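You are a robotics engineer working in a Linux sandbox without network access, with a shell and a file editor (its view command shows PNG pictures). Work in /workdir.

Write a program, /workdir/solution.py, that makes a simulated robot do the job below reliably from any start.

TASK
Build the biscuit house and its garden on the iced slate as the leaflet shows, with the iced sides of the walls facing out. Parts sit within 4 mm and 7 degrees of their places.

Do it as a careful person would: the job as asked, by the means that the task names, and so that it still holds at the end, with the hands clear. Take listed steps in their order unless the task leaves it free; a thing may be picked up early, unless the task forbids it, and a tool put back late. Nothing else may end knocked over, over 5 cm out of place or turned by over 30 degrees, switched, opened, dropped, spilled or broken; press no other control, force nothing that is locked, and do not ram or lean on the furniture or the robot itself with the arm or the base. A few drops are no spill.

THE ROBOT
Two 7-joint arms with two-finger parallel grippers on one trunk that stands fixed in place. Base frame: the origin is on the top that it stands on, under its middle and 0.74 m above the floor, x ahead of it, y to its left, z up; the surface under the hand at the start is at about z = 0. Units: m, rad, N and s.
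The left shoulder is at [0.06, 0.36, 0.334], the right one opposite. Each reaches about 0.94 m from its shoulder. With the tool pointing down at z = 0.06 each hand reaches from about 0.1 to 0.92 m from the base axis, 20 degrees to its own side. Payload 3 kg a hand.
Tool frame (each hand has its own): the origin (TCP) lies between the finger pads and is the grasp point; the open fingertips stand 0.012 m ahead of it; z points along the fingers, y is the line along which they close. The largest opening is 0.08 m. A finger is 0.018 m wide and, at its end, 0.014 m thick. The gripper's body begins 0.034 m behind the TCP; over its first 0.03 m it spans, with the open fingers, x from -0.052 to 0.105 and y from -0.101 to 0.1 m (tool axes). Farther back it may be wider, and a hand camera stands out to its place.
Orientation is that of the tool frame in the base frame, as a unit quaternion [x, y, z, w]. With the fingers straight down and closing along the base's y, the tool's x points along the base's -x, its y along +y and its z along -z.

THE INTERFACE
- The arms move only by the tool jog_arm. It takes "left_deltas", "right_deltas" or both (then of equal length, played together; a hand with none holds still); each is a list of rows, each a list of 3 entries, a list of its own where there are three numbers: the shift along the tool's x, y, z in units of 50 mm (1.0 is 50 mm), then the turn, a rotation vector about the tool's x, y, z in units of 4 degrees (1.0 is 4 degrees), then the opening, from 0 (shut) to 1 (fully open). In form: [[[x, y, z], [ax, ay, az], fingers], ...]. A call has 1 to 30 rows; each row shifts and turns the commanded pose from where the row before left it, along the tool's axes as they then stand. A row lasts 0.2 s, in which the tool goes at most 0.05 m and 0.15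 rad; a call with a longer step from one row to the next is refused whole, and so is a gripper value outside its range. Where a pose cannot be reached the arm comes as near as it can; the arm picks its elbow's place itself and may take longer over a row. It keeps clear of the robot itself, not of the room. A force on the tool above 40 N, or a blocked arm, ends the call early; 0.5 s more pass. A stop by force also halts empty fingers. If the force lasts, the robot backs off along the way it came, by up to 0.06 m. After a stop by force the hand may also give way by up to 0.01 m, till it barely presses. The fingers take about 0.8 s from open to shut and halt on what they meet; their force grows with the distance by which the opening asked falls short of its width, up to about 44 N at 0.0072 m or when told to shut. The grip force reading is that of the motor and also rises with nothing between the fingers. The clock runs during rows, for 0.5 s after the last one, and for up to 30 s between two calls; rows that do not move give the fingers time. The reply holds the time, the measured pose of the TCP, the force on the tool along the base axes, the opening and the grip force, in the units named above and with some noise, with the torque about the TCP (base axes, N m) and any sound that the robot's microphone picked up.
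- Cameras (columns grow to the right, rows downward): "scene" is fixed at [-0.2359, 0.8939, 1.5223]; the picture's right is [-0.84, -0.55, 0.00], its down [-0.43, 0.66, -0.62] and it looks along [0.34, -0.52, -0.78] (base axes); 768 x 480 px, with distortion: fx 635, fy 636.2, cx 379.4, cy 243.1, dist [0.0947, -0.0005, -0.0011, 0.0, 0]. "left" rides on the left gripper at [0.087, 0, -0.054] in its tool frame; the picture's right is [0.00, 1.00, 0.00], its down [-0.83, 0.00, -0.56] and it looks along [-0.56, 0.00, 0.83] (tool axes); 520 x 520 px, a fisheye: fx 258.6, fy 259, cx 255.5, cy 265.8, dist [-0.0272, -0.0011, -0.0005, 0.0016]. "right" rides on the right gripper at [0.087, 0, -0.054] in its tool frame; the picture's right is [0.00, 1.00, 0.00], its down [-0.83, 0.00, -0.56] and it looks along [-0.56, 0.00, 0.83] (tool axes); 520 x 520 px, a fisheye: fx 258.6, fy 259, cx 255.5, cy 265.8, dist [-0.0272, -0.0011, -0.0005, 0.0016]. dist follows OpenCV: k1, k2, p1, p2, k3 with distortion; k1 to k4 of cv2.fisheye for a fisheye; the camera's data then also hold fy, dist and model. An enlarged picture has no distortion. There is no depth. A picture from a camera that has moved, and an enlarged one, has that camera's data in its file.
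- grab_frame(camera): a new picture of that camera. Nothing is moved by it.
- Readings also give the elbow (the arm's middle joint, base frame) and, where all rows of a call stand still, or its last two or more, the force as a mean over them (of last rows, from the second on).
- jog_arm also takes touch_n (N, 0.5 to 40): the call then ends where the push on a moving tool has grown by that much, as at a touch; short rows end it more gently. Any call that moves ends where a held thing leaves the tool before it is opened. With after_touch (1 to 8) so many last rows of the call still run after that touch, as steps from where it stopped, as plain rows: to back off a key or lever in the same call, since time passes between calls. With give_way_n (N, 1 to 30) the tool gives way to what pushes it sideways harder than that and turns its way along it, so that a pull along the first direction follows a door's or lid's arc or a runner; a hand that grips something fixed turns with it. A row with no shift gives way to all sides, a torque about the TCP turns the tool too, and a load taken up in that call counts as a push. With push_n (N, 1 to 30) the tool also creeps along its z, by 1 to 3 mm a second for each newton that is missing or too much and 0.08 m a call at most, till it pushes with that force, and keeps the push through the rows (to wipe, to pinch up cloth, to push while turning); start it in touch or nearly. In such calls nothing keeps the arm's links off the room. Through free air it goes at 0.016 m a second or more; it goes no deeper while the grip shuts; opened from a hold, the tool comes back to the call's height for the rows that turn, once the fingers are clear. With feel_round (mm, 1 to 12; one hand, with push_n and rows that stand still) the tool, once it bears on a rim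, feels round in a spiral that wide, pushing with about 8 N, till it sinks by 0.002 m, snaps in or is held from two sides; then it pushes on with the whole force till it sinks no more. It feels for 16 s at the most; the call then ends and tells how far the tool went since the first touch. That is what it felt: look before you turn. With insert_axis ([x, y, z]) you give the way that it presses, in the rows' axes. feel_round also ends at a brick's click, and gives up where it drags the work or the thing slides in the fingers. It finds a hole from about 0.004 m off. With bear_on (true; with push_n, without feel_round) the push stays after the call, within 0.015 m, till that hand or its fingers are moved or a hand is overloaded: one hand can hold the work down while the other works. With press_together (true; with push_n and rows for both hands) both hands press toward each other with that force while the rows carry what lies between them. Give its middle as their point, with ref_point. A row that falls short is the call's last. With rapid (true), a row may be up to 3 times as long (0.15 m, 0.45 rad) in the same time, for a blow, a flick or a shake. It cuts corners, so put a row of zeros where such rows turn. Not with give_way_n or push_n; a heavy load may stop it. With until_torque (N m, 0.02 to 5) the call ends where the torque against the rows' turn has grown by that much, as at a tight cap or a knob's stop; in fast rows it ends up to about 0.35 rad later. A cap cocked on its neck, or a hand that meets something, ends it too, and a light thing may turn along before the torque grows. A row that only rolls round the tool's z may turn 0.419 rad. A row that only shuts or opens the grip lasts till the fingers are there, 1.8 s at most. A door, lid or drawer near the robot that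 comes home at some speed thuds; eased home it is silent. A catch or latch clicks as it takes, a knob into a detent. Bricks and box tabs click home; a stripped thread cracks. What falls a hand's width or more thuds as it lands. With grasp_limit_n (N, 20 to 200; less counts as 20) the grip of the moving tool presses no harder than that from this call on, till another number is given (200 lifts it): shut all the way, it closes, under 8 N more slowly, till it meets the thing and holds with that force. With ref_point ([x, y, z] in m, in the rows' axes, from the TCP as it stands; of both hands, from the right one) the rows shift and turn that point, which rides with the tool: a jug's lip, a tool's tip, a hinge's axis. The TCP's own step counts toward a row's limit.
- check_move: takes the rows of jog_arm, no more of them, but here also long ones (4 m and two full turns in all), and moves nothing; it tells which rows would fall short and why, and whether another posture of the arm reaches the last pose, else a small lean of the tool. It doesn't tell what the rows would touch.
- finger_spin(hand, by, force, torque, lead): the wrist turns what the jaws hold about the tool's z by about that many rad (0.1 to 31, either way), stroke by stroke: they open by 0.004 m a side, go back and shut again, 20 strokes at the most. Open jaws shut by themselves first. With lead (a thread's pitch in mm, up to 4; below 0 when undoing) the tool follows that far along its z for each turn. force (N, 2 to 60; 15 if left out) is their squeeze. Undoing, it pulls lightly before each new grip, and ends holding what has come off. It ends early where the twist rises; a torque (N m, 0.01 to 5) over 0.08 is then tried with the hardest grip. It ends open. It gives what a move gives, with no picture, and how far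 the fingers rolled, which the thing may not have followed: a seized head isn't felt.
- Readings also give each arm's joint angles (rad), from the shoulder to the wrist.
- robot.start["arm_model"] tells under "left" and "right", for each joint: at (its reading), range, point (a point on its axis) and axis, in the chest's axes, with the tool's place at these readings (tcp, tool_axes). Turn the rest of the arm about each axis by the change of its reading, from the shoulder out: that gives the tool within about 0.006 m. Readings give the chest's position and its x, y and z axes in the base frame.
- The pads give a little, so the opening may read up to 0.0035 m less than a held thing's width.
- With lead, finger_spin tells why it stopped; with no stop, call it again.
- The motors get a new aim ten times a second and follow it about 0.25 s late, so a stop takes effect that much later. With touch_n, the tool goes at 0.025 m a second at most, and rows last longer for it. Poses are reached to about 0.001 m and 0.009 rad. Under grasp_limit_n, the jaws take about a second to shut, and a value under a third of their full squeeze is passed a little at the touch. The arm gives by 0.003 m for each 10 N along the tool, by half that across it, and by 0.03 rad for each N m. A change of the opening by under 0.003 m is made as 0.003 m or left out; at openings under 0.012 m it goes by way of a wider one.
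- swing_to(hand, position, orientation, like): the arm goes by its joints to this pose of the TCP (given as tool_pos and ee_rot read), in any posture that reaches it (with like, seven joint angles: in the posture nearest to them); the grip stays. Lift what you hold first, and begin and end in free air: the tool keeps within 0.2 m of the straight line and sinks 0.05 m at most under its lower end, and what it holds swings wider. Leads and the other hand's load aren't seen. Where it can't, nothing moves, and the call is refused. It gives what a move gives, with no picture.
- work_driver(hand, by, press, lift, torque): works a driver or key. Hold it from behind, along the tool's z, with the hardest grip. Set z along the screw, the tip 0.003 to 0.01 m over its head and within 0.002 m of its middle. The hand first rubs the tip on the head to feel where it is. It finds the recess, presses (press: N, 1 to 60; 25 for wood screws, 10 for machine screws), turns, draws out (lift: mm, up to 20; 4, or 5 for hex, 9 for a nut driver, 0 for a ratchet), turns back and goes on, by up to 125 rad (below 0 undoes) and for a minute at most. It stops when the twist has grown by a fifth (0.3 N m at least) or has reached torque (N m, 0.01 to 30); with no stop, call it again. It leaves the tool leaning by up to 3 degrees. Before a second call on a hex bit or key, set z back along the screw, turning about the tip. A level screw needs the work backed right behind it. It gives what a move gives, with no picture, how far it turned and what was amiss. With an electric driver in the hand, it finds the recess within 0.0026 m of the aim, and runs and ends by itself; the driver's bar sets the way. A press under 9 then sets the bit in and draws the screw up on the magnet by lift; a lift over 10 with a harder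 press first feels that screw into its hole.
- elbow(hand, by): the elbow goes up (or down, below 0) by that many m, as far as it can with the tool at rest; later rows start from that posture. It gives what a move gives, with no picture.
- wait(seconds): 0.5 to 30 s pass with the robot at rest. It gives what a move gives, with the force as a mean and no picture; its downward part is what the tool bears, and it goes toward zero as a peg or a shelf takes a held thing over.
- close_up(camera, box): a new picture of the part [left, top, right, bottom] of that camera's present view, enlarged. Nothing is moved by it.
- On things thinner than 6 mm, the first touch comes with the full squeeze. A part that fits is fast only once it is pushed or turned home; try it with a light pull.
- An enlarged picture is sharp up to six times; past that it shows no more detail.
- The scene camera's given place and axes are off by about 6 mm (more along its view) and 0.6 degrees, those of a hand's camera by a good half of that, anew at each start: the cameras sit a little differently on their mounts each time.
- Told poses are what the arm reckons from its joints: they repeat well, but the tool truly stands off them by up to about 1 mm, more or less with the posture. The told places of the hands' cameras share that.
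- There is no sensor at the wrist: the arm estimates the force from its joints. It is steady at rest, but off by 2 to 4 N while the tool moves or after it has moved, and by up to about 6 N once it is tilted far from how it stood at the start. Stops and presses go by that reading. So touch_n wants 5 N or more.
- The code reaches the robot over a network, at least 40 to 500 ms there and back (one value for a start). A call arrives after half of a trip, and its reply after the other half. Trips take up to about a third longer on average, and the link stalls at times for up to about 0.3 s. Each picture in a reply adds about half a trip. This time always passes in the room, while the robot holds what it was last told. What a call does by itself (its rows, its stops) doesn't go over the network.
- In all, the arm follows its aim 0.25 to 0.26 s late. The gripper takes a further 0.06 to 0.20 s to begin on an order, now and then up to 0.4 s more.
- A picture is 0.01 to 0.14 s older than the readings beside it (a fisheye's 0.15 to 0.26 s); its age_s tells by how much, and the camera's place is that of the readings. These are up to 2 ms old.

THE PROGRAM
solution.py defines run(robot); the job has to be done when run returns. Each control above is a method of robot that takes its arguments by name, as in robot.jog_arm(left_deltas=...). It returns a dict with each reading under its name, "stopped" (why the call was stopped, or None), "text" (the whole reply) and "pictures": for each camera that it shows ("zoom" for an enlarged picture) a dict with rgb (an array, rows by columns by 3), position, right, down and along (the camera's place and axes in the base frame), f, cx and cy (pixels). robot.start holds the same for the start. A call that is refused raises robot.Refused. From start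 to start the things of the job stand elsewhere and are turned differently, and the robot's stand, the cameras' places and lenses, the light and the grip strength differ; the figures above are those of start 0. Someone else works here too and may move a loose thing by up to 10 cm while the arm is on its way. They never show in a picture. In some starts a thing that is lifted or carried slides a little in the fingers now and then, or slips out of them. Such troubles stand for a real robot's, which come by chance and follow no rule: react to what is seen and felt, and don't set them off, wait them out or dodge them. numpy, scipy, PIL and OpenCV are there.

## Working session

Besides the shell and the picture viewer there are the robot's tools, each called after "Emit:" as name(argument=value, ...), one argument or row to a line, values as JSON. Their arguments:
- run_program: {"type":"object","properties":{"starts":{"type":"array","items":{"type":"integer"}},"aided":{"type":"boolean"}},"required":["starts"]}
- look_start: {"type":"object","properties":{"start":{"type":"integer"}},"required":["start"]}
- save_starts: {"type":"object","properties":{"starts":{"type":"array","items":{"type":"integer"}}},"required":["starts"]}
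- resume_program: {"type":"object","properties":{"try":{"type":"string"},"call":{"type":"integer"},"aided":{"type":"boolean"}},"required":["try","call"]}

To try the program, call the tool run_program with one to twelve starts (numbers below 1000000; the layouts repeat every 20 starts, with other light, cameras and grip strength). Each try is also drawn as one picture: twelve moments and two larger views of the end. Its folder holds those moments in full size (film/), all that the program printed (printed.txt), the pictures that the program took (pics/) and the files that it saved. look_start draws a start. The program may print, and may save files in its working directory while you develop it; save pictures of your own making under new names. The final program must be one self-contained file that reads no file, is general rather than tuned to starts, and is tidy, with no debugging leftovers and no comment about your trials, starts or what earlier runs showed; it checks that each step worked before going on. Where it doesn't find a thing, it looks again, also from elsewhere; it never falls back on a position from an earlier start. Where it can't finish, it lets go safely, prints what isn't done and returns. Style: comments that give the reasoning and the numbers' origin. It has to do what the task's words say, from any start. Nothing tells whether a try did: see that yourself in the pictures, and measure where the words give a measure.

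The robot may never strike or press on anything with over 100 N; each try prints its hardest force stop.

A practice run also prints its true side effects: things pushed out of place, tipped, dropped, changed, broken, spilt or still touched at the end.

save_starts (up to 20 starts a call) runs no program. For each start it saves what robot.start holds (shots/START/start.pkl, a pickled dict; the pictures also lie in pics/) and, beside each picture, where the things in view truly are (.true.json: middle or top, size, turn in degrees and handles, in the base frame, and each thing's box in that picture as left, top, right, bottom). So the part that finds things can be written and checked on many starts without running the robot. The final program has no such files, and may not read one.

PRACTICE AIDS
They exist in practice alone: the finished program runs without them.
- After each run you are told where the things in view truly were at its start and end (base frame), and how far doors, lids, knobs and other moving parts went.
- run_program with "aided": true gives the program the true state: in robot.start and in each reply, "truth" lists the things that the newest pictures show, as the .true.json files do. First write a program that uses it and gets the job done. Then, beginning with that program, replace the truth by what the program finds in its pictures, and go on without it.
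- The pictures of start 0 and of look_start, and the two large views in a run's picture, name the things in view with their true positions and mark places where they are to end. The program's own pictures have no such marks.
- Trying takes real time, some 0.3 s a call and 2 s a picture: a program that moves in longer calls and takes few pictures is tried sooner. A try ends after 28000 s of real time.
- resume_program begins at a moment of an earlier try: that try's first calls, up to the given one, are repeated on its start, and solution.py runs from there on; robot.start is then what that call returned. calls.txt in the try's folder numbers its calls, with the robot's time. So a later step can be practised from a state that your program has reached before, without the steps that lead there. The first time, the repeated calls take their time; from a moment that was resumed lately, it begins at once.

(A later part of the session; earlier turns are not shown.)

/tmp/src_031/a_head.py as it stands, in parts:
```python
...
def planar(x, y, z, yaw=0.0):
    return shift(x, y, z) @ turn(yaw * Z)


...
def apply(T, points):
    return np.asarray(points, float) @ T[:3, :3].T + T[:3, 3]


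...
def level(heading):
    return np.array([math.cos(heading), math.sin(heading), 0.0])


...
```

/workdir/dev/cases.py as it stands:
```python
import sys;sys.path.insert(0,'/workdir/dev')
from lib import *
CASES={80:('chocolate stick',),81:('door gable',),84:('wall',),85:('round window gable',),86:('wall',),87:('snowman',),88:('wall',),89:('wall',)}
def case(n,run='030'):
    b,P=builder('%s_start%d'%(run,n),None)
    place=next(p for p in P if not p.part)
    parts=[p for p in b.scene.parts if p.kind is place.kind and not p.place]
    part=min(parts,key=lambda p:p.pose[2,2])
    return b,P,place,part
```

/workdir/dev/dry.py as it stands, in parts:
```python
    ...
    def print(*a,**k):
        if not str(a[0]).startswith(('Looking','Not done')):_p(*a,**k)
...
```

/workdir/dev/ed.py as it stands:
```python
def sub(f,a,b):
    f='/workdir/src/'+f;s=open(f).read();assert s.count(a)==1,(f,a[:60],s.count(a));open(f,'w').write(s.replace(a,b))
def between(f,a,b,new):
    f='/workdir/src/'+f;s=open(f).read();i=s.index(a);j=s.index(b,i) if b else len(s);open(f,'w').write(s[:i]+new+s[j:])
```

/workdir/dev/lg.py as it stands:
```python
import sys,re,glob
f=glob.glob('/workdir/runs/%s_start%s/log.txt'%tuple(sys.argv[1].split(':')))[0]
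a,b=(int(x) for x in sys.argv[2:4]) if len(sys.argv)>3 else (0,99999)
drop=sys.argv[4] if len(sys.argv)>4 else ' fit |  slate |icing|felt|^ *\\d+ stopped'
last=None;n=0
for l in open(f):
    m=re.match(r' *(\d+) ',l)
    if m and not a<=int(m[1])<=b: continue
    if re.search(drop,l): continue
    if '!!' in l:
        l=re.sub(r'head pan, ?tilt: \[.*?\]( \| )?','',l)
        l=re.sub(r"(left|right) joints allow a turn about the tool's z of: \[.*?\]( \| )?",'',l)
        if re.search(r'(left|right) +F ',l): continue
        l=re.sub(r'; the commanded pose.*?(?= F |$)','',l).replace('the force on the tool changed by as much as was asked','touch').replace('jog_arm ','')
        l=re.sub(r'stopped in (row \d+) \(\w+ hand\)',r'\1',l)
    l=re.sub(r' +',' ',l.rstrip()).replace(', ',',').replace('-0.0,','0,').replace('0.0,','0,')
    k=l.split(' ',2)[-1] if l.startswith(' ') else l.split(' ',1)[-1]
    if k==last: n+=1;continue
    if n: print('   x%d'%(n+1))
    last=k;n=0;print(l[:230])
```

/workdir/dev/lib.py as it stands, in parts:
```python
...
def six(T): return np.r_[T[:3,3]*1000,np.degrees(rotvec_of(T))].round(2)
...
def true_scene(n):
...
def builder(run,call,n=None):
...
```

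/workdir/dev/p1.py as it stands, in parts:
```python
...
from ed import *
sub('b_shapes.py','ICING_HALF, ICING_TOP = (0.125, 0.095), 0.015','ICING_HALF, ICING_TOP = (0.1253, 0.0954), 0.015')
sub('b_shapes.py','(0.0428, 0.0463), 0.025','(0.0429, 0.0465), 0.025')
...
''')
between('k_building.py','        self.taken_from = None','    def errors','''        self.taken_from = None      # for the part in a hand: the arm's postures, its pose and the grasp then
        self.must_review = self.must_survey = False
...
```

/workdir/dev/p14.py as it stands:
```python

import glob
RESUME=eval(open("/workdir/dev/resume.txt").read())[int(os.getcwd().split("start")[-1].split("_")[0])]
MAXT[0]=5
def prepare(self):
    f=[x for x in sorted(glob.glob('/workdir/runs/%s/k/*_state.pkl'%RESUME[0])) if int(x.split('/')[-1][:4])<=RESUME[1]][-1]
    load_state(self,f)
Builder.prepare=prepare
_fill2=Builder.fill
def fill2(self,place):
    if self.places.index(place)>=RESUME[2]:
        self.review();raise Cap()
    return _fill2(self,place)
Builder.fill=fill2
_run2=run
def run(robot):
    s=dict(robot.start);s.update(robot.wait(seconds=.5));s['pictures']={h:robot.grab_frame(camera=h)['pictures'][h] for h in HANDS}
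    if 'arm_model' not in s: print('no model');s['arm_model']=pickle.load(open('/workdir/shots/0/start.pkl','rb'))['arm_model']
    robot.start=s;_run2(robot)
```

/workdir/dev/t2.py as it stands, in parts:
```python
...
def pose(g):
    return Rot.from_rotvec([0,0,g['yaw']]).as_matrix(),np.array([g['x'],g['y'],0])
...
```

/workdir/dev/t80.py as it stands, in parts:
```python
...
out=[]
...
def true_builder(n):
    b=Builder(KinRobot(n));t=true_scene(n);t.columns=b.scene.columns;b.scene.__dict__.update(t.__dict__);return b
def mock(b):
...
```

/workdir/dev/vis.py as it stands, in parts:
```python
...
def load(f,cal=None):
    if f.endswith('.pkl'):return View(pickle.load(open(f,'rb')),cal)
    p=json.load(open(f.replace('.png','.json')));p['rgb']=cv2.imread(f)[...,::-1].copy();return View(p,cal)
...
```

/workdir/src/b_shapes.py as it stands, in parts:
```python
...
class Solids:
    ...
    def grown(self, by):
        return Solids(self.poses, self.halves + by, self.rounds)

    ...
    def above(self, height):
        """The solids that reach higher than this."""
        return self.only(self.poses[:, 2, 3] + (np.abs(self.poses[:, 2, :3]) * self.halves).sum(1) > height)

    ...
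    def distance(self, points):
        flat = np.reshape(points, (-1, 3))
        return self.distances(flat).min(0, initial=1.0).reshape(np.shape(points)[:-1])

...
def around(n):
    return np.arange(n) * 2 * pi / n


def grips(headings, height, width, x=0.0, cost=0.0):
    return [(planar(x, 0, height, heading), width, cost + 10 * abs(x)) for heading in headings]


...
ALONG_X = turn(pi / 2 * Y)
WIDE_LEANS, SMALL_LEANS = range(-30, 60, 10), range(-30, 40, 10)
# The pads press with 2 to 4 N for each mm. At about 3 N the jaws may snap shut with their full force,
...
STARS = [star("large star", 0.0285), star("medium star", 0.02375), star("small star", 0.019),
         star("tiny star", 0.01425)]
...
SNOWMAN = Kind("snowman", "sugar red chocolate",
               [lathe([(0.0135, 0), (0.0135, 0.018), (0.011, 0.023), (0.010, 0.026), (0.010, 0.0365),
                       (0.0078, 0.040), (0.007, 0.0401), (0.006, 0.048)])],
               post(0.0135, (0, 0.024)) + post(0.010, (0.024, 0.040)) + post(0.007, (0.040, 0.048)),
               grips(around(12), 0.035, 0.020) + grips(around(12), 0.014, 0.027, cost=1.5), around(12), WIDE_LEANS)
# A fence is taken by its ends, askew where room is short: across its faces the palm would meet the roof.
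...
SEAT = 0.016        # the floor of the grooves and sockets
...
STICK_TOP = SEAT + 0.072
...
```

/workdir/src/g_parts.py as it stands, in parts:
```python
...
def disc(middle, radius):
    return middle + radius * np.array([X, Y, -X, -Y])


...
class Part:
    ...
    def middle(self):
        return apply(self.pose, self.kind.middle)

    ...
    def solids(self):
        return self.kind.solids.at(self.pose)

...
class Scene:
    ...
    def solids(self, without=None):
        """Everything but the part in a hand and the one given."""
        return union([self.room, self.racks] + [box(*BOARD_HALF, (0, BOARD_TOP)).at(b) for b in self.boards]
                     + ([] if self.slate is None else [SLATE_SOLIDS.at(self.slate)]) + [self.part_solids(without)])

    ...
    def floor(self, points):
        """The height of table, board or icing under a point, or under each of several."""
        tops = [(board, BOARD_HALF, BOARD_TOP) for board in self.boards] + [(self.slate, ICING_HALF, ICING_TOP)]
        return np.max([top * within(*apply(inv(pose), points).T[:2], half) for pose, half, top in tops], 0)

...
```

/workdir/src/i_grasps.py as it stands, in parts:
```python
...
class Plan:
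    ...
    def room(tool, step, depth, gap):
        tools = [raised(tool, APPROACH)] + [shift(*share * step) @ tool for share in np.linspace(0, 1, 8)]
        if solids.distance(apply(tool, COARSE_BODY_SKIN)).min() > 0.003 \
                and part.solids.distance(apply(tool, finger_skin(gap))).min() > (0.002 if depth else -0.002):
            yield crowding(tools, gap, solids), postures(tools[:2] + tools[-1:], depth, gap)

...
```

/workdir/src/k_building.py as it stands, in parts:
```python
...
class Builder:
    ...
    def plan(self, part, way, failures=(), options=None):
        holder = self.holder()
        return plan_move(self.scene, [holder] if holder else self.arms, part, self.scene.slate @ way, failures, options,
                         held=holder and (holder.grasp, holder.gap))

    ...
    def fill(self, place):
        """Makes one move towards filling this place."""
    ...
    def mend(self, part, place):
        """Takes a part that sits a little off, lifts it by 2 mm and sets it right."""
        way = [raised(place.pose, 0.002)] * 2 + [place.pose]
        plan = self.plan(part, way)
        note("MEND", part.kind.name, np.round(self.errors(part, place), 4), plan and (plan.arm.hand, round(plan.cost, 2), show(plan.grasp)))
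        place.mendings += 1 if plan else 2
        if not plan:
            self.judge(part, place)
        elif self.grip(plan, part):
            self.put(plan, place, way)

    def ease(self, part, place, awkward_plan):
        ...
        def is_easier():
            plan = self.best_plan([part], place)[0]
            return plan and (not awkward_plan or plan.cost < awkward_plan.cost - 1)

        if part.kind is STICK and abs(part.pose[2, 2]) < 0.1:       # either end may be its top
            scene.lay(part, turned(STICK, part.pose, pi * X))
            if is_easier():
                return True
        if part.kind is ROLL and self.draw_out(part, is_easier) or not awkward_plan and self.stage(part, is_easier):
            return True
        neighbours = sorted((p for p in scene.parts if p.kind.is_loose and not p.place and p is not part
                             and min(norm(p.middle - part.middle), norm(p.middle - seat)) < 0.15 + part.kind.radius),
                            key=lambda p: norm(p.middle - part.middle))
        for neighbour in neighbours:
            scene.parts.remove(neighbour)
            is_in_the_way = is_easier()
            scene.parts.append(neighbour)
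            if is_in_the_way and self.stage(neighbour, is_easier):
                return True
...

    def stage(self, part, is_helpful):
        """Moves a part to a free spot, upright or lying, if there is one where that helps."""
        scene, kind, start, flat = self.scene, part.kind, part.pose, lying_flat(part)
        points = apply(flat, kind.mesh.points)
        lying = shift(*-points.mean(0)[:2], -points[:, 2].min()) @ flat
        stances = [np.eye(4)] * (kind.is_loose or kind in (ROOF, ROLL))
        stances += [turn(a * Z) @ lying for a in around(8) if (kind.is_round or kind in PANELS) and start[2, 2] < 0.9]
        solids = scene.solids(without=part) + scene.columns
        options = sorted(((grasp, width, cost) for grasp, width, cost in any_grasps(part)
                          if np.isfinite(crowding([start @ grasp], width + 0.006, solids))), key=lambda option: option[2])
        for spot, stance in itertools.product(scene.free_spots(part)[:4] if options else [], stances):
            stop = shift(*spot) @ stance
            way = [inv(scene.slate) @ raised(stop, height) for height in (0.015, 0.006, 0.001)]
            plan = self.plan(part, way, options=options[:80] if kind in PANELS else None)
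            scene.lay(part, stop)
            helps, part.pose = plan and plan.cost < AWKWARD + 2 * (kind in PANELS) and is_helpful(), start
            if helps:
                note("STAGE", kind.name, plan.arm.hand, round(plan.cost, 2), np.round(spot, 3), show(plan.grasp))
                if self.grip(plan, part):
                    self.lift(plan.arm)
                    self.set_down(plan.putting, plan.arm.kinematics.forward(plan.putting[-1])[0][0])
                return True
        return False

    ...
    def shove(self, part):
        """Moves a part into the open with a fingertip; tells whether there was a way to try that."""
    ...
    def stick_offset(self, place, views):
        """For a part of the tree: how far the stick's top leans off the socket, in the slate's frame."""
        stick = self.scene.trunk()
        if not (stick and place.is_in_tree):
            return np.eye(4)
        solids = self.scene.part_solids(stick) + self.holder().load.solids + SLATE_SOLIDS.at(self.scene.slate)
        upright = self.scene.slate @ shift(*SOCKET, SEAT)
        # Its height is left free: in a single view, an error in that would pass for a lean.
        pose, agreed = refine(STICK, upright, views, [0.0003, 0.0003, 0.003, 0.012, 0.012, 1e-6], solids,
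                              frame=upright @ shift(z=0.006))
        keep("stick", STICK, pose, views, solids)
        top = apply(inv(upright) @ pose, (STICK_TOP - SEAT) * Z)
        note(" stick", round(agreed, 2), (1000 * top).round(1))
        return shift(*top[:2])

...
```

```bash
cd /workdir && cat dev/t80.py; grep -n "def builder" -A22 dev/lib.py; python dev/lg.py 034:61 0 3000 'slate|watcher|exact|remeasure|held|pinch|JUDGE' | grep -i "snowman" | cut -c1-150 | head -20; cat src/h_paths.py | sed -n 1,110p
```

```text
import sys;sys.path.insert(0,'/workdir/dev')
import lib
from lib import *
out=[]
lib.note=lambda *w:out.append(' '.join(map(str,w[:5]))) if w[0] in('STAGE','DRAW') or w[0]=='PLAN' and w[3]>4 else 0
lib.show=lambda T:''
def true_builder(n):
    b=Builder(KinRobot(n));t=true_scene(n);t.columns=b.scene.columns;b.scene.__dict__.update(t.__dict__);return b
def mock(b):
    def grip(plan,p):
        b._p=p;b._plan=plan;plan.arm.pose=p.pose@plan.grasp;plan.arm.grasp=plan.grasp;return True
    def set_down(post,tool): b.scene.lay(b._p,tool@inv(b._plan.grasp))
    def shove(p):
        plan,step=plan_shove(b.scene,b.arms,p)
        out.append('SHOVE %s %s %s'%(p.kind.name,plan and step.round(2)[:2],plan and (round(plan.cost,1),plan.width)))
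        if plan:p.pose=shift(*step)@p.pose;b.scene.lay(p,p.pose)
        return bool(plan)
    def draw(p,h): out.append('draw?');return False
    def deliver(plan,place):
        p=b._p;p.pose=b.scene.slate@place.pose;p.place=place;place.part=p;place.is_done=True
    b.grip=grip;b.lift=lambda a:0;b.set_down=set_down;b.shove=shove;b.hand_over=lambda plan,place:plan;b.deliver=deliver
    for a in b.arms:
        def move(*poses,a=a,**k): a.pose=poses[-1];return True
        a.move=move
    def let_go(arm,o): b.scene.parts.pop()
    b.let_go=let_go
if __name__=='__main__':
  for n in map(int,sys.argv[1:]):
    b=true_builder(n);mock(b);t=time.time();out.clear()
    for i in range(40):
        if not(pl:=b.open_places()):break
        place=min(pl,key=lambda p:p.is_deferred)
        try:b.fill(place)
        except Trouble as e:
            out.append('T %s'%e);place.is_done=True
    print(n,round(time.time()-t),'; '.join(out).replace('np.float64','')[:500],flush=True)
117:def builder(run,call,n=None):
118-    d=state(run,call);b=Builder(KinRobot(num(run) if n is None else n));s=b.scene;P=[p for st in b.steps for p in st];K={p.kind.name:p.kind for p in P}
119-    for a,e,q in zip(b.arms,d['eyes'],d['joints']):a.eye.correction,a.eye.white=e;a.joints=q;a.pose=a.kinematics.forward(q)[0][0]
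120-    s.left_edge=.57;s.slate,s.boards,s.area=d['slate'],d['boards'],d['area'];s.racks=Solids();s.racks.__dict__.update(d['racks']);s.room=Solids();s.room.__dict__.update(d['room'])
121-    for p,x in zip(P,d['done']):p.part=x or None
122-    for nm,T,i in d['parts']:
123-        p=Part(K[nm],T);s.parts.append(p)
124-        if i is not None:p.place=P[i];P[i].part=p;P[i].is_done=True
125-    return b,P
126-def swing_stats(a,q0,q1):
127-    Q=np.linspace(q0,q1,25);t,sp=a.kinematics.forward(Q);o=a.other.bodies()
128-    skin=COARSE_BODY_SKIN@np.swapaxes(t[:,:3,:3],1,2)+t[:,None,:3,3]
129-    def c(S): return min(S.distance(skin).min(),(S.distance(sp[:,MOVING_LINKS])-RADII[MOVING_LINKS]).min())
130-    p=t[:,:3,3];return np.array([c(o),c(MAST),a.kinematics.self_clearance(t,sp).min(),norm(p-np.linspace(p[0],p[-1],25),axis=1).max(),min(p[0,2],p[-1,2])-p[:,2].min(),a.kinematics.slack(q1),np.abs(q1-q0).max()])
131-import re
132-def at_call(run,call):
133-    """Builder with the scene of the last fill and the joints at this call."""
134-    b,P=builder(run,call);A={a.hand:a for a in b.arms}
135-    for l in open('/workdir/runs/%s/trace.txt'%run):
136-        w=l.split()
137-        if int(w[0])>call:break
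138-        a=A[w[4]];a.joints=np.array(re.findall(r'\[([^\]]*)\]',l)[1].split(),float);a.pose=a.kinematics.forward(a.joints)[0][0]
139-    return b,P
 56 fit snowman 0.49 [ 0.1585 0.254 -0.0006] True
 154 fit snowman 0.54 [0.1591 0.2543 0.0003] True
 610 fit snowman 0.51 [0.1589 0.2543 0.0006] True
 743 fit snowman 0.51 [0.1591 0.2541 0.0006] True
 909 == FILL snowman clock 1445.9 real 1773
 909 TROUBLE no grasp suits the snowman
 958 fit snowman 0.48 [0.159 0.2539 0.0005] True
 958 == FILL snowman clock 1518.0 real 1848
 958 TROUBLE no grasp suits the snowman
1003 fit snowman 0.46 [0.1594 0.2542 0.0007] True
1003 == FILL snowman clock 1581.3 real 1920
1003 TROUBLE no grasp suits the snowman

# ---------------------------------------------------------------- ways through the room

TRAVEL_HEIGHT = 0.24    # the finished house is 0.12 high, and a gable hangs 0.08 under the TCP
LOW_TRAVEL_HEIGHT = 0.16    # where the arm can't go straight up that far
OPTICAL_AXIS = radians(56)      # below the horizon, with the fingers straight down
# Postures of either arm that hold its hand about 0.43 high, ever farther out at its side of the bench.
PARKING = np.array([(-0.5, -0.8, 0, 2.6, 0, 1.3, 0), (-1.1, -0.3, 0, 2.1, 0, 1.3, 0), (-1.7, 0.2, 0, 1.5, 0, 1.4, 0)])
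ARM_ROOM = 0.03         # between the two arms; the robot itself stops them at about 0.015


def viewpoint(arm, target, heading, pitch, distance):
    """The tool's pose that shows the target from this direction, leaning as little as it can."""
    lean = np.clip(0.0, pitch - OPTICAL_AXIS - radians(22), pitch - OPTICAL_AXIS + radians(8))
    T = tool_down(heading, lean)
    sight = math.cos(pitch) * level(heading) - math.sin(pitch) * Z
    T[:3, 3] = target - distance * sight - T[:3, :3] @ arm.eye.mount[:3, 3]
    return T


def at_travel_height(pose):
    return raised(pose, max(0.0, TRAVEL_HEIGHT - pose[2, 3]))


def shortfall(value, wanted):
    """0 where the value is as wanted, rising to 1 where it is nil."""
    return np.clip(1 - value / wanted, 0, None) ** 2


def posture_chain(arm, poses, solids, other):
    """The best postures for straight moves through these poses, as (cost, postures), or None.
    `other` are the other arm's bodies.

    During such moves the arm keeps near its present posture, so the first one decides them all.
    """
    kinematics = arm.kinematics
    starts = kinematics.postures(poses[0])
    chain = kinematics.follow(starts[kinematics.slack(starts) > 0.07][::2], poses)
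    if not len(chain):
        return None
    flat = chain.reshape(-1, 7)
    tools, spheres = kinematics.forward(flat)
    own = kinematics.self_clearance(tools, spheres) - 0.03      # the robot itself stops at about 0.025
    links = (solids.distance(spheres[:, MOVING_LINKS]) - RADII[MOVING_LINKS]).min(1) - 0.01
    room = clearance(arm, flat, other.near(poses[-1][:3, 3], 0.45), with_load=False) - ARM_ROOM
    cost = (flat ** 2 @ [0.04, 0, 0.12, 0, 0.15, 0, 0] + shortfall(kinematics.slack(flat), 0.35)
            + 2 * shortfall(np.array([own, links, room]), 0.04).sum(0))
    cost[(own < 0) | (links < 0) | (room < 0)] = np.inf
    cost = cost.reshape(chain.shape[:2]).max(1) + 0.02 * norm(chain[:, 0] - arm.joints, axis=1)
    return (cost.min(), chain[cost.argmin()]) if np.isfinite(cost.min()) else None


def clearance(arm, joints, solids, with_load=True):
    """How far hand, load and links stay from the solids, for each posture."""
    tools, spheres = arm.kinematics.forward(joints)
    skin = np.r_[COARSE_BODY_SKIN, finger_skin(round(arm.gap, 2), 0.05)]
    if arm.load and with_load:
        skin = np.r_[skin, apply(inv(arm.grasp), arm.load.kind.skin[::3])]
    points = skin @ np.swapaxes(tools[:, :3, :3], 1, 2) + tools[:, None, :3, 3]
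    return np.minimum(solids.distance(points).min(1),
                      (solids.distance(spheres[:, MOVING_LINKS]) - RADII[MOVING_LINKS]).min(1))


def route(arm, goal, solids):
    """Postures that lead to the goal on straight lines between the joint angles, or None.
    Random trees grow from both ends, mostly by way of the folded arm, until they meet; then the way
    is shortened. The hand stays low and keeps pointing down: high over its shoulder, the robot
    would choose quite another posture than the one asked for."""
    kinematics, chance, ends = arm.kinematics, np.random.default_rng(0), np.array([arm.joints, goal])

    def margins(line):
        tools, spheres = kinematics.forward(line)
        return np.c_[clearance(arm, line, solids), kinematics.self_clearance(tools, spheres),
                     tools[:, 2, 3], -tools[:, 2, 3], -tools[:, 2, 2]]

    least = np.minimum([0.03, 0.03, TRAVEL_HEIGHT - 0.05, -0.56, 0.5],
                       margins(ends).min(0) - [0.004, 0.004, 0.05, 0.03, 0.3])

    def advance(a, b):
        """The farthest that the arm gets from a towards b, less a margin where it is blocked."""
        line = np.linspace(a, b, int(norm(b - a) / 0.1) + 3)
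        blocked = (margins(line) < least).any(1)
        return line[max(0, blocked.argmax() - 2)] if blocked.any() else b

    def grow(tree, aim):
        branch = min(tree, key=lambda way: norm(way[-1] - aim))
        tree.append(branch + [advance(branch[-1], aim)])
        return tree[-1]

    trees = [[arm.joints]], [[goal]]
    for i in range(150):
        aim = ends[0] + chance.uniform(size=7) * (ends[1] - ends[0])
        aim[1:6] += chance.uniform() * (PARKING[0] - aim)[1:6]
        aim += min(0.2 + i / 100, 0.8) * chance.normal(size=7) * [1, 0.5, 0.7, 0.5, 0.5, 0.5, 1]
        first = grow(trees[i % 2], np.clip(aim, kinematics.low + 0.2, kinematics.high - 0.2)) if i else trees[0][0]
        second = grow(trees[1 - i % 2], first[-1])
        if second[-1] is first[-1]:
            way, short = (first + second[-2::-1])[::(-1) ** i], []
            while len(way) > 1:
                way = way[next((k for k in range(len(way) - 1, 1, -1) if advance(way[0], way[k]) is way[k]), 1):]
                short.append(way[0])
            return short
    return None


def is_direct(arm, start, end):
    """Whether swing_to has no reason to leave this line in joint space: the tool must keep within
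    0.2 m of the straight way and sink less than 0.05 m."""
    path = arm.kinematics.forward(np.linspace(start, end, 11))[0][:, :3, 3]
    bow = norm(path - np.linspace(path[0], path[-1], 11), axis=1).max()
```

```bash
cd /workdir && export OMP_NUM_THREADS=1; cat > dev/t91.py <<'EOF'
import sys;sys.path.insert(0,'/workdir/dev')
from t80 import *
import t80
def setup(n,i,seed):
    rng=np.random.default_rng([n,i,seed]);b=true_builder(n);mock(b);s=b.scene
    for pl in b.places[:i]:
        p=next(p for p in s.parts if p.kind is pl.kind and not p.place);p.pose=s.slate@pl.pose;p.place=pl;pl.part=p;pl.is_done=True
    place=b.places[i];part=next(p for p in s.parts if p.kind is place.kind and not p.place)
    S=s.solids(without=part)+s.columns.grown(-.023)
    for _ in range(200):
        q=part.middle+rng.uniform(.06,.1)*level(rng.uniform(0,2*pi));r=norm(part.kind.mesh.points[:,:2],axis=1).max()
        f=set(s.floor(disc(q,r)))
        if len(f)==1 and max(f)<.012:
            q[2]=max(f)
            if S.above(q[2]+.002).distance(q+.005*Z)>r+.004 and q[1]+r<s.left_edge:break
    else: return None
    part.pose=planar(*q,rng.uniform(0,6));return b,place,part
def one(n,i,seed):
    r=setup(n,i,seed)
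    if not r:return
    b,place,part=r;t=time.time();out.clear();p0=part.middle.round(3)
    for _ in range(8):
        try:b.fill(place)
        except Trouble as e: out.append('T');break
        if place.is_done:break
    print((n,i,seed),'ok ' if place.is_done else 'BAD',part.kind.name,p0[:2],round(time.time()-t),'; '.join(out).replace('np.float64','')[:200],flush=True)
if __name__=='__main__':
  for c in eval(sys.argv[1]):one(*c)
EOF
(timeout 560 python dev/t91.py "[(n,i,s) for s in range(3) for n in range(0,10) for i in (15,12,11,8)]" > /tmp/mc0.txt 2>&1 &) ; timeout 560 python dev/t91.py "[(n,i,s) for s in range(3) for n in range(10,20) for i in (15,12,11,8)]" > /tmp/mc1.txt 2>&1; cat /tmp/mc?.txt | wc -l; cat /tmp/mc?.txt | grep -v "ok .*[0-9] $" | cut -c1-200
```

```text
90
(0, 8, 0) ok  large star [ 0.187 -0.274] 27 SHOVE large star [0.   0.15] ((3.3), 0)
Traceback (most recent call last):
  File "/workdir/dev/t91.py", line 28, in <module>
    for c in eval(sys.argv[1]):one(*c)
                               ~~~^^^^
  File "/workdir/dev/t91.py", line 19, in one
    r=setup(n,i,seed)
  File "/workdir/dev/t91.py", line 7, in setup
    p=next(p for p in s.parts if p.kind is pl.kind and not p.place);p.pose=s.slate@pl.pose;p.place=pl;pl.part=p;pl.is_done=True
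StopIteration
(11, 8, 0) ok  large star [ 0.224 -0.175] 19 SHOVE large star [-0.1   0.03] ((2.5), 0)
(13, 11, 0) ok  tiny star [ 0.275 -0.408] 28 STAGE meringue tip right 1.52 [ 0.25 -0.22  0.01]; SHOVE tiny star [0.1 0. ] ((1.1), 0)
(16, 11, 0) ok  tiny star [ 0.217 -0.398] 9 SHOVE tiny star [0.15 0.  ] ((2.6), 0)
(17, 11, 0) ok  tiny star [ 0.185 -0.501] 8 SHOVE tiny star [0.15 0.  ] ((4.4), 0)
(17, 8, 0) ok  large star [ 0.205 -0.286] 54 SHOVE large star [0.05 0.03] ((1.9), 0)
(10, 11, 1) BAD tiny star [ 0.211 -0.465] 23 SHOVE tiny star None None; T
(11, 8, 1) ok  large star [ 0.172 -0.316] 163 SHOVE large star [0.02 0.03] ((8.4), 0); SHOVE large star [-0.01  0.03] ((6.3), 0.004); SHOVE large star [-0.01  0.03] ((5.8), 0); SHOVE large star [-0.05
(14, 11, 1) ok  tiny star [ 0.197 -0.326] 13 SHOVE tiny star [-0.04  0.14] ((2.7), 0)
(17, 15, 1) BAD snowman [0.061 0.254] 0 T
(17, 11, 1) ok  tiny star [ 0.222 -0.389] 29 SHOVE tiny star [0.04 0.14] ((1.8), 0)
(18, 11, 1) ok  tiny star [ 0.248 -0.45 ] 21 SHOVE tiny star [0.1  0.03] ((7.4), 0); STAGE meringue tip left 1.29 [ 0.25 -0.22  0.01]
```

```bash
cd /workdir && export OMP_NUM_THREADS=1; cat > /tmp/a.py <<'EOF'
import sys;sys.path.insert(0,'/workdir/dev')
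from t80 import *
import glob
tr={n:true_scene(n) for n in range(20)}
print([(n,[tuple((1000*p.middle[:2]).astype(int).tolist()) for p in tr[n].parts if p.kind is SNOWMAN]) for n in range(20)])
for d in sorted(glob.glob('/workdir/runs/0[23]*_start*')):
    fs=sorted(glob.glob(d+'/k/*_state.pkl'))
    if not fs or os.path.basename(fs[0])[:4]=='0000':continue
    n=int(d.split('start')[-1])%20;D=pickle.load(open(fs[0],'rb'))
    o=[]
    if norm(D['slate'][:2,3]-tr[n].slate[:2,3])>.012:o.append(('slate',tr[n].slate[:2,3].round(3),D['slate'][:2,3].round(3)))
    for nm,T,i in D['parts']:
        c=[p for p in tr[n].parts if p.kind.name==nm]
        if c and min(norm(p.pose[:2,3]-T[:2,3]) for p in c)>.015:o.append((nm,c[0].pose[:2,3].round(3),T[:2,3].round(3)))
        if nm=='snowman' and n==1:o.append(('L1',T[:2,3].round(3)))
    if o:print(d[14:],o)
EOF
python /tmp/a.py | sed 's/array//g' | cut -c1-600; grep -l "no longer where\|slate is not where" runs/0[23]*/log.txt | wc -l;  grep -h "no longer where\|slate is not where" runs/0[23]*/log.txt | cut -c6- | sort | uniq -c
```

```text
[(0, [(264, 192)]), (1, [(160, 254)]), (2, [(260, 172)]), (3, [(350, 310)]), (4, [(250, 275)]), (5, [(243, 164)]), (6, [(320, 499)]), (7, [(261, 268)]), (8, [(319, 260)]), (9, [(240, 276)]), (10, [(350, 278)]), (11, [(260, 172)]), (12, [(293, 185)]), (13, [(307, 501)]), (14, [(362, 504)]), (15, [(257, 216)]), (16, [(260, 272)]), (17, [(153, 225)]), (18, [(312, 250)]), (19, [(316, 509)])]
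021_start48 [('meringue tip', ([ 0.37 , -0.345]), ([ 0.331, -0.36 ]))]
021_start49 [('meringue tip', ([ 0.367, -0.328]), ([ 0.293, -0.327]))]
021_start51 [('snowman', ([0.26 , 0.172]), ([0.196, 0.194]))]
021_start52 [('meringue tip', ([ 0.37 , -0.445]), ([ 0.418, -0.492]))]
021_start54 [('meringue tip', ([ 0.37 , -0.345]), ([ 0.424, -0.365]))]
021_start55 [('snowman', ([0.258, 0.216]), ([0.176, 0.212]))]
021_start58 [('meringue tip', ([ 0.37 , -0.345]), ([ 0.312, -0.294]))]
021_start59 [('meringue tip', ([ 0.354, -0.329]), ([ 0.499, -0.261]))]
021_start60 [('meringue tip', ([ 0.37 , -0.445]), ([ 0.337, -0.493]))]
021_start65 [('meringue tip', ([ 0.37 , -0.445]), ([ 0.421, -0.466]))]
023_start61 [('L1', ([0.159, 0.254]))]
023_start63 [('meringue tip', ([ 0.37 , -0.345]), ([ 0.327, -0.198]))]
023_start66 [('meringue tip', ([ 0.37 , -0.345]), ([ 0.365, -0.362]))]
023_start67 [('meringue tip', ([ 0.37 , -0.345]), ([ 0.338, -0.394]))]
023_start68 [('meringue tip', ([ 0.37 , -0.345]), ([ 0.331, -0.361]))]
023_start70 [('meringue tip', ([ 0.37 , -0.345]), ([ 0.419, -0.344]))]
023_start71 [('snowman', ([0.26 , 0.172]), ([0.195, 0.194]))]
023_start72 [('meringue tip', ([ 0.37 , -0.445]), ([ 0.418, -0.491]))]
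023_start74 [('meringue tip', ([ 0.37 , -0.345]), ([ 0.424, -0.365]))]
023_start77 [('meringue tip', ([ 0.32 , -0.445]), ([ 0.271, -0.451]))]
030_start80 [('meringue tip', ([ 0.37 , -0.445]), ([ 0.337, -0.494]))]
030_start81 [('L1', ([0.159, 0.254]))]
030_start82 [('snowman', ([0.26 , 0.172]), ([0.169, 0.258]))]
030_start84 [('snowman', ([0.251, 0.276]), ([0.222, 0.284]))]
030_start85 [('meringue tip', ([ 0.37 , -0.445]), ([ 0.422, -0.467]))]
030_start86 [('meringue tip', ([ 0.37 , -0.345]), ([ 0.366, -0.362]))]
030_start87 [('meringue tip', ([ 0.37 , -0.345]), ([ 0.338, -0.394]))]
030_start88 [('meringue tip', ([ 0.37 , -0.345]), ([ 0.331, -0.36 ]))]
030_start89 [('meringue tip', ([ 0.367, -0.328]), ([ 0.293, -0.327]))]
030_start97 [('meringue tip', ([ 0.32 , -0.445]), ([ 0.271, -0.45 ]))]
031_start101 [('L1', ([0.16 , 0.254]))]
031_start105 [('meringue tip', ([ 0.37 , -0.445]), ([ 0.42 , -0.466]))]
031_start107 [('meringue tip', ([ 0.37 , -0.345]), ([ 0.338, -0.394]))]
031_start108 [('meringue tip', ([ 0.37 , -0.345]), ([ 0.33 , -0.361]))]
031_start109 [('meringue tip', ([ 0.367, -0.328]), ([ 0.293, -0.326]))]
031_start111 [('snowman', ([0.26 , 0.172]), ([0.195, 0.194]))]
031_start112 [('meringue tip', ([ 0.37 , -0.445]), ([ 0.419, -0.491]))]
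031_start114 [('meringue tip', ([ 0.37 , -0.345]), ([ 0.424, -0.365]))]
031_start115 [('snowman', ([0.258, 0.216]), ([0.176, 0.212]))]
031_start117 [('meringue tip', ([ 0.32 , -0.445]), ([ 0.272, -0.45 ]))]
031_start118 [('meringue tip', ([ 0.37 , -0.345]), ([ 0.312, -0.294]))]
031_start119 [('meringue tip', ([ 0.354, -0.329]), ([ 0.5  , -0.262]))]
034_start60 [('meringue tip', ([ 0.37 , -0.445]), ([ 0.337, -0.493]))]
034_start61 [('L1', ([0.159, 0.254]))]
034_start62 [('snowman', ([0.26 , 0.172]), ([0.17, 0.26]))]
034_start63 [('meringue tip', ([ 0.37 , -0.345]), ([ 0.327, -0.198]))]
034_start64 [('snowman', ([0.251, 0.276]), ([0.221, 0.284]))]
034_start65 [('meringue tip', ([ 0.37 , -0.445]), ([ 0.421, -0.466]))]
034_start66 [('meringue tip', ([ 0.37 , -0.345]), ([ 0.364, -0.361])), ('chocolate stick', ([ 0.46 , -0.345]), ([ 0.489, -0.129]))]
034_start67 [('meringue tip', ([ 0.37 , -0.345]), ([ 0.338, -0.394]))]
034_start68 [('meringue tip', ([ 0.37 , -0.345]), ([ 0.331, -0.361]))]
034_start69 [('meringue tip', ([ 0.367, -0.328]), ([ 0.293, -0.326]))]
5
      1 FAILED Trouble('the snowman is no longer where it was seen')
      1 TROUBLE the large star is no longer where it was seen
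      2 TROUBLE the medium star is no longer where it was seen
      1 TROUBLE the snowman is no longer where it was seen
      1 TROUBLE the wafer roll is no longer where it was seen
```

```bash
cd /workdir && export OMP_NUM_THREADS=1; cat > dev/t92.py <<'EOF'
import sys;sys.path.insert(0,'/workdir/dev')
import lib
from cases import *
b,P=builder('034_start61',None);s=b.scene
part=next(p for p in s.parts if p.kind is SNOWMAN);place=P[15]
print(six(s.slate).round(0),[six(x).round(0) for x in s.boards])
exec(sys.argv[1])
for x in (.19,.16,.13,.10):
    row=[]
    for y in (.52,.48,.44,.28,.265,.25,.23,.2,.16):
        part.pose=planar(x,y,s.floor(np.array([x,y,0])),1.0)
        if math.dist((x,y),(.06,.36))<.115:row.append('       .        ');continue
        t=time.time();pl=b.plan(part,place.way)
        if pl:
            T=part.pose@pl.grasp;row.append('%s%4.1f %4d %3d %2ds'%(pl.arm.hand[0],pl.cost,math.degrees(math.atan2(-T[0,1],T[1,1])),math.degrees(math.asin(T[2,0])),time.time()-t))
        else:row.append('   none     %2ds '%(time.time()-t))
    print(x,'|'.join(row),flush=True)
EOF
python dev/t92.py "pass" > /tmp/o1 & python dev/t92.py "SNOWMAN.leans=np.radians([-45,-38,-30,-20,-10,0,10,20,30,40,50,58]);SNOWMAN.grips=grips(around(24),.035,.02)+grips(around(24),.014,.027,cost=1.5)"; wait; cat /tmp/o1
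```

```text
[ 332.  -46.    0.   -0.   -0. -100.] [array([359., 251.,   0.,   0.,   0.,   0.]), array([ 359., -349.,    0.,    0.,    0.,    0.])]
0.19 l 1.6   42  29  6s|l 2.4   27  40  4s|l 3.4   27  49  3s|l 3.9  -62  49  3s|l 3.0  -62  49  4s|l 2.5  -32  49  5s|l 2.0  -32  40  6s|l 1.5  -47  29  8s|r 0.7  -32  19  8s
0.16 l 1.8   57  40  4s|l 3.1   57  49  3s|   none      0s |l 6.5  -32  58  0s|l 4.6  -62  57  2s|l 3.7  -62  57  3s|l 2.8  -62  49  5s|l 1.8  -62  39  7s|r 0.9  -32  19  8s
0.13 l 2.5   57  49  4s|l 4.0   57  58  1s|       .        |       .        |   none      0s |l 5.2  -62  57  1s|l 3.6  -62  57  4s|l 2.5  -62  49  6s|l 1.5  -77  29  9s
0.1 l 2.8   87  49  3s|   none      0s |       .        |       .        |       .        |   none      0s |l 4.6  -62  57  2s|l 3.0  -32  49  6s|l 1.9  -32  40  7s
[ 332.  -46.    0.   -0.   -0. -100.] [array([359., 251.,   0.,   0.,   0.,   0.]), array([ 359., -349.,    0.,    0.,    0.,    0.])]
0.19 l 1.6   57  40  2s|l 2.4   27  40  1s|l 3.4   27  49  0s|l 3.9  -62  49  1s|l 3.0  -62  49  1s|l 2.5  -32  49  2s|l 2.0  -32  40  3s|l 1.6  -62  39  4s|r 0.7  -32  19  4s
0.16 l 1.8   57  40  1s|l 3.1   57  49  0s|   none      0s |   none      0s |   none      0s |l 4.4  -32  49  1s|l 2.8  -62  49  1s|l 1.8  -62  39  3s|r 0.9  -32  19  4s
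0.13 l 2.5   57  49  1s|   none      0s |       .        |       .        |   none      0s |   none      0s |l 4.1  -62  49  1s|l 2.5  -62  49  2s|l 1.6  -62  29  4s
0.1 l 2.8   87  49  1s|   none      0s |       .        |       .        |       .        |   none      0s |   none      0s |l 3.0  -32  49  2s|l 1.9  -32  40  3s
```

```bash
cd /workdir && export OMP_NUM_THREADS=1; n=$(grep "DROP large" runs/034_start62/log.txt | awk '{print $1}'); python dev/lg.py 034:62 $n $((n+330)) 'slate|watcher|exact|remeasure|held|pinch|fallen|gable|roof|roll|False|fence|snowman|tip|tiny|small|medium' | cut -c1-150 | head -50
```

```text
 931 DROP large star [296.9 -49.8 241.2 115.8 -121.9 2.9]
 931 TROUBLE released
 949 loose 0.47 0.48 [2.2 1.1 1.5 1.2 -1.1 0.6]
 949 loose 0.78 0.79 [-0.5 0.0 -1.1 0.3 0.1 -0.1]
 949 loose 0.79 0.79 [-0.8 -1.0 -0.6 -1.3 0.6 0.8]
 949 loose 0.72 0.71 [-0.6 0.1 -0.8 -2.8 6.3 -11.9]
 981 fit large star 0.66 [0.2426 0.041 0.0366] True
 981 == FILL chocolate stick clock 2052.9 real 2467
 981 MEND chocolate stick [0.0039 0.1158] None
 981 JUDGE chocolate stick [-0.4 -0.1 -0.9 -2.3 6.2 -0.0] [0.0039 0.1158] True
 981 == FILL large star clock 2052.9 real 2467
 981 SHOVE large star right 0.92 [ 0.026 -0.015 0. ] [245.0 80.8 71.5 -157.7 65.3 -5.7] 0.08
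 984 confirm large star 0.72 1.0 [0.2 0.8 0.5 0.2 1.0 0.1]
1005 loose 0.45 0.44 [1.9 0.7 0.7 0.2 -0.4 0.6]
1005 loose 0.78 0.85 [-0.5 0.1 -1.1 0.4 0.1 -0.1]
1005 loose 0.79 0.79 [-0.8 -1.0 -0.6 -1.2 0.5 0.8]
1005 JUDGE chocolate stick [-0.3 -0.0 -0.9 -2.2 6.1 -0.0] [0.0039 0.1125] True
1037 fit large star 0.63 [0.2527 0.0231 0.0385] True
1037 == FILL large star clock 2169.2 real 2583
1037 SHOVE large star right 3.17 [0.071 0.071 0. ] [205.7 -25.3 90.3 142.5 -62.9 8.4] 0.08
1040 confirm large star 0.72 0.91 [-0.0 -0.5 -1.1 -0.4 0.3 -0.1]
1061 loose 0.46 0.48 [2.1 0.8 0.8 0.6 -0.6 0.7]
1061 loose 0.77 0.77 [-0.6 0.1 -1.1 0.5 0.2 -0.1]
1061 JUDGE chocolate stick [-0.3 -0.1 -0.8 -2.2 6.1 -0.0] [0.0039 0.1137] True
1093 fit large star 0.62 [0.255 0.0234 0.0385] True
1093 == FILL large star clock 2290.8 real 2701
1093 SHOVE large star left 0.77 [0.029 0.008 0. ] [257.5 42.9 73.9 87.3 151.1 13.2] 0.08
1096 confirm large star 0.76 0.98 [-0.3 0.2 1.3 0.9 1.5 0.6]
1115 loose 0.45 0.45 [2.2 0.8 1.0 0.6 -0.8 0.7]
1115 loose 0.76 0.78 [-0.5 0.1 -1.1 0.4 0.1 -0.1]
1115 loose 0.78 0.78 [-0.8 -1.0 -0.6 -1.2 0.5 0.8]
1115 JUDGE chocolate stick [-0.3 -0.3 -0.8 -2.4 6.1 -0.0] [0.0039 0.1146] True
1147 fit large star 0.66 [0.2731 0.0076 0.0259] True
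1147 == FILL large star clock 2400.3 real 2808
1147 SHOVE large star right 2.11 [0.039 0.145 0. ] [235.7 12.6 65.4 113.5 -93.7 -8.6] 0.08
1150 confirm large star 0.79 0.95 [0.3 -0.2 0.3 -0.0 0.3 0.1]
1152 !! right row 10: touch F [-0.6,2.6,0.6] gap 0.0798
1152 stopped right stopped in row 10 (right hand): the force on the tool changed by as much as was asked; the commanded pose now lies on the row's lin
1152 touch [0.3 -0.0 1.1 0.0 0.0 0.0]
1173 loose 0.45 0.45 [1.2 0.9 0.9 0.2 0.0 0.1]
1173 loose 0.75 0.77 [-0.5 -0.1 -1.0 0.1 0.1 -0.1]
1173 loose 0.77 0.77 [-0.8 -1.0 -0.6 -1.1 0.4 0.8]
1173 JUDGE chocolate stick [-0.3 -0.2 -0.8 -2.4 6.1 -0.0] [0.0039 0.1146] True
1205 fit large star 0.68 [0.2913 0.0818 0.015 ] True
1205 == FILL large star clock 2535.4 real 2952
1205 PLAN large star right 2.6 [-0.9 1.5 16.9 139.3 -80.4 37.3]
1209 confirm large star 0.84 1.0 [0.7 -0.6 1.0 0.3 0.1 0.1]
1215 grip 0.0464 0.049305 [0.3 -0.0 -0.4 -0.1 -0.1 -0.3]
1227 stick 0.03 [ 0.2 0.4 74.2]
1232 !! right row 10: touch F [0.2,2.2,-0.6] gap 0.0452
```

```bash
cd /workdir && export OMP_NUM_THREADS=1 && cat > /tmp/ed2.py <<'EOF'
import sys;sys.path.insert(0,'/workdir/dev')
from ed import *
sub('b_shapes.py','WIDE_LEANS, SMALL_LEANS = range(-30, 60, 10), range(-30, 40, 10)','WIDE_LEANS, SMALL_LEANS = (*range(-30, 60, 10), 58), range(-30, 40, 10)')
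sub('b_shapes.py','grips(around(12), 0.035, 0.020) + grips(around(12), 0.014','grips(around(24), 0.035, 0.020) + grips(around(12), 0.014')
sub('k_building.py','''        place.mendings += 1 if plan else 2
''','''        if not plan and self.clear_round(part):
            return
        place.mendings += 1 if plan else 2
''')
between('k_building.py','        neighbours = sorted((p for p in scene.parts','    def stage(','''        for neighbour in self.loose_parts_round(part):
            if min(norm(neighbour.middle - spot) for spot in (part.middle, seat)) < 0.15 + part.kind.radius:
                scene.parts.remove(neighbour)
                is_in_the_way = is_easier()
                scene.parts.append(neighbour)
                if is_in_the_way and self.stage(neighbour, is_easier):
                    return True
        place.shoves += 1
        is_low = part.kind in STARS or part.pose[2, 2] < 0.9
        if is_low and place.shoves <= (3 if awkward_plan else 7) and self.shove(part):
            return True
        # It may take more than one neighbour to make room. What stands tall is shoved last, as it may topple.
        return not awkward_plan and (self.clear_round(part) or part.kind.is_loose and not is_low and self.shove(part))

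    def loose_parts_round(self, part):
        return sorted((other for other in self.scene.parts if other.kind.is_loose and not other.place and other is not part),
                      key=lambda other: norm(other.middle - part.middle))

    def clear_round(self, part):
        """Takes a loose thing out of a hand's reach of this part, or shoves it off if it lies right there.
        Tells whether there was a way to try that."""
        for other in self.loose_parts_round(part):
            distance = norm(other.middle - part.middle)
            if distance < 0.19 and self.stage(other, lambda: norm(other.middle - part.middle) > 0.2) \\
                    or distance < part.kind.radius + other.kind.radius and self.shove(other):
                return True
        return False

''')
sub('k_building.py','''        top = apply(inv(upright) @ pose, (STICK_TOP - SEAT) * Z)''','''        top = apply(inv(upright) @ (pose if agreed > 0.2 else stick.pose), (STICK_TOP - SEAT) * Z)''')
EOF
python /tmp/ed2.py; sh dev/mk.sh dev/p14.py; grep -h " stick 0\." runs/03[01]*/log.txt | awk '{print $3}' | sort -n | head -20 | tr '\n' ' '; python dev/lg.py 034:69 100 1000 'slate|watcher|exact|remeasure|held|pinch|fallen|gable|roof|roll|False|fence|snowman|tip|star|stick|loose|icing' | cut -c1-150 | head -40; grep -n "^def \|^class " dev/lib.py
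```

```text
0.0 chocolate chocolate chocolate chocolate chocolate chocolate chocolate chocolate chocolate chocolate chocolate chocolate chocolate chocolate chocolate chocolate chocolate chocolate chocolate  103 grip 0.0056 0.006 [-0.4 -0.8 -0.2 0.4 0.3 0.1]
 121 !! left row 8: touch F [-1.0,0.8,0.0] gap 0.0056
 121 stopped left stopped in row 8 (left hand): the force on the tool changed by as much as was asked; the commanded pose now lies on the row's line,a
 147 == FILL wall clock 223.4 real 366
 147 PLAN wall left 0.1 [-0.0 0.0 49.5 0.0 180.0 -0.0]
 150 confirm wall 0.53 0.66 [-1.5 0.8 0.4 -0.7 -0.3 -0.1]
 156 grip 0.0059 0.006 [0.2 -0.7 0.7 -0.4 0.4 -0.0]
 163 !! left heard: thud F [0.5,0.6,-0.8] gap 0.0363
 163 DROP wall [367.0 160.2 240.6 123.6 123.8 7.9]
 163 TROUBLE released
 213 fit wall 0.6 [0.394 0.2733 0.0099] True
 213 fit wall 0.57 [0.2949 0.235 0.018 ] True
 220 == FILL wall clock 352.8 real 515
 220 PLAN wall right 0.34 [0.0 -0.0 49.5 -180.0 0.0 0.0]
 226 confirm wall 0.47 0.57 [-1.2 -0.5 0.1 -0.2 0.2 0.2]
 230 grip 0.0059 0.006 [0.5 -0.0 0.2 -0.2 -0.1 0.1]
 250 seated wall [1.1 -0.4 -0.3 -0.2 -1.3 0.2]
 255 JUDGE wall [-0.2 0.0 -1.1 0.1 0.2 -0.0] [0.0011 0.0039] True
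 255 == FILL wall clock 408.8 real 582
 255 SHOVE wall right 0.71 [ 0.029 -0.008 0. ] [361.0 195.7 35.7 -141.3 -105.9 -27.8] 0.08
 261 confirm wall 0.89 1.0 [0.3 -0.7 0.0 -1.4 0.1 -0.1]
 263 !! right row 10: touch F [-2.9,0,1.4] gap 0.0799
 263 stopped right stopped in row 10 (right hand): the force on the tool changed by as much as was asked; the commanded pose now lies on the row's lin
 263 touch [0.5 -0.3 1.4 0.0 0.0 0.0]
 284 JUDGE wall [0.5 0.3 -0.6 0.1 -0.2 0.1] [0.0008 0.0048] True
 318 fit wall 0.59 [0.3134 0.2306 0.0152] True
 325 == FILL wall clock 545.5 real 734
 337 grip 0.0189 0.02 [-0.2 0.3 -0.6 0.3 0.1 -0.1]
 353 == FILL wall clock 611.7 real 808
 353 TROUBLE no grasp suits the wall
 371 JUDGE wall [0.5 0.2 -0.5 -0.2 -0.3 0.1] [0.0007 0.0056] True
 403 fit wall 0.51 [0.3132 0.2301 0.016 ] True
 410 == FILL wall clock 719.4 real 932
 410 TROUBLE no grasp suits the wall
 424 JUDGE wall [0.6 0.3 -0.6 -0.1 -0.2 0.1] [0.0008 0.0048] True
 456 fit wall 0.6 [0.3132 0.2306 0.0153] True
 463 == FILL wall clock 811.2 real 1042
 463 TROUBLE no grasp suits the wall
 466 END real 1062 cpu 144 MB 461
5:def start_of(n): return pickle.load(open(f'/workdir/shots/{n%20}/start.pkl','rb'))
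6:def truth(n):
11:def thaw(d,eye):
14:def load_survey(d):
22:def num(d): return int(d.split('start')[-1].split('_')[0].split('/')[0])
23:def save(ims,cols=None,f='/workdir/pics/m.png'):
29:def six(T): return np.r_[T[:3,3]*1000,np.degrees(rotvec_of(T))].round(2)
31:def true_parts(n):
38:def calibrated(d):
51:def mask(v,k,T):
57:def classes(v): return sum(v.likeness(k)[...,None]*np.float32(c) for k,c in PAL.items())
59:def overlay(v,k,T,size=260,solids=Solids(),rad=None):
67:class FakeRobot:
69:def true_scene(n):
85:def kept(run,call,tag=''):
91:def dots(im,M,px,col,r=6):
94:def rect(half,z,mid=(0,0),n=40):
96:def crop(v,c,rad,size):
99:def ov(run,call,tag='',size=520,rad=None):
101:def ovs(run,call,slate=None,tag='',size=520,rad=None):
111:def state(run,call=None):
114:class KinRobot:
117:def builder(run,call,n=None):
126:def swing_stats(a,q0,q1):
132:def at_call(run,call):
140:def parts_of(arm,q,S):
```

Emit:
resume_program(
  try="034_start67",
  call=122,
)

```text
start 67: the program ran to its end; ended at 576 s after 232 calls; force stops 0; side effects: none; picture: runs/037_start67/film.png
truly, at the start (base frame, m): iced slate middle [0.318, 0.052, 0.014], turned -28.0 degrees; door gable middle [0.395, 0.402, 0.054], turned -90.0 degrees; biscuit wall middle [0.395, 0.273, 0.036], turned -90.0 degrees; biscuit roof middle [0.42, -0.165, 0.031], turned -90.0 degrees; biscuit fence middle [0.325, 0.438, 0.026], turned -90.0 degrees; round window gable middle [0.46, 0.402, 0.054], turned -90.0 degrees; biscuit wall middle [0.46, 0.273, 0.036], turned -90.0 degrees; biscuit roof middle [0.42, -0.26, 0.031], turned -90.0 degrees; biscuit fence middle [0.325, 0.358, 0.026], turned -90.0 degrees; wafer roll middle [0.259, 0.395, 0.024], turned 0.0 degrees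; sugar snowman middle [0.261, 0.268, 0.034], turned 44.0 degrees; chocolate stick middle [0.46, -0.345, 0.046], turned -90.0 degrees; large star biscuit middle [0.28, -0.16, 0.016], turned -90.0 degrees; medium star biscuit middle [0.237, -0.427, 0.006], turned 137.0 degrees; small star biscuit middle [0.264, -0.229, 0.016], turned -63.0 degrees; tiny star biscuit middle [0.269, -0.342, 0.016], turned 16.0 degrees
truly, at the end (base frame, m): iced slate middle [0.318, 0.052, 0.014], turned -28.0 degrees; door gable middle [0.269, 0.05, 0.06], turned -28.0 degrees; biscuit wall middle [0.398, 0.273, 0.036], turned -90.0 degrees; biscuit roof middle [0.42, -0.165, 0.031], turned -90.0 degrees; biscuit fence middle [0.325, 0.438, 0.026], turned -90.0 degrees; round window gable middle [0.315, 0.139, 0.059], turned 152.0 degrees; biscuit wall middle [0.46, 0.273, 0.036], turned -90.0 degrees; biscuit roof middle [0.42, -0.26, 0.031], turned -90.0 degrees; biscuit fence middle [0.325, 0.358, 0.026], turned -90.0 degrees; wafer roll middle [0.259, 0.395, 0.024], turned 0.0 degrees; sugar snowman middle [0.261, 0.268, 0.034], turned 44.0 degrees; chocolate stick middle [0.46, -0.345, 0.046], turned -90.0 degrees; large star biscuit middle [0.28, -0.16, 0.016], turned -90.0 degrees; medium star biscuit middle [0.237, -0.427, 0.006], turned 137.0 degrees; small star biscuit middle [0.264, -0.229, 0.016], turned -63.0 degrees; tiny star biscuit middle [0.269, -0.342, 0.016], turned 16.0 degrees
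dev cap
```

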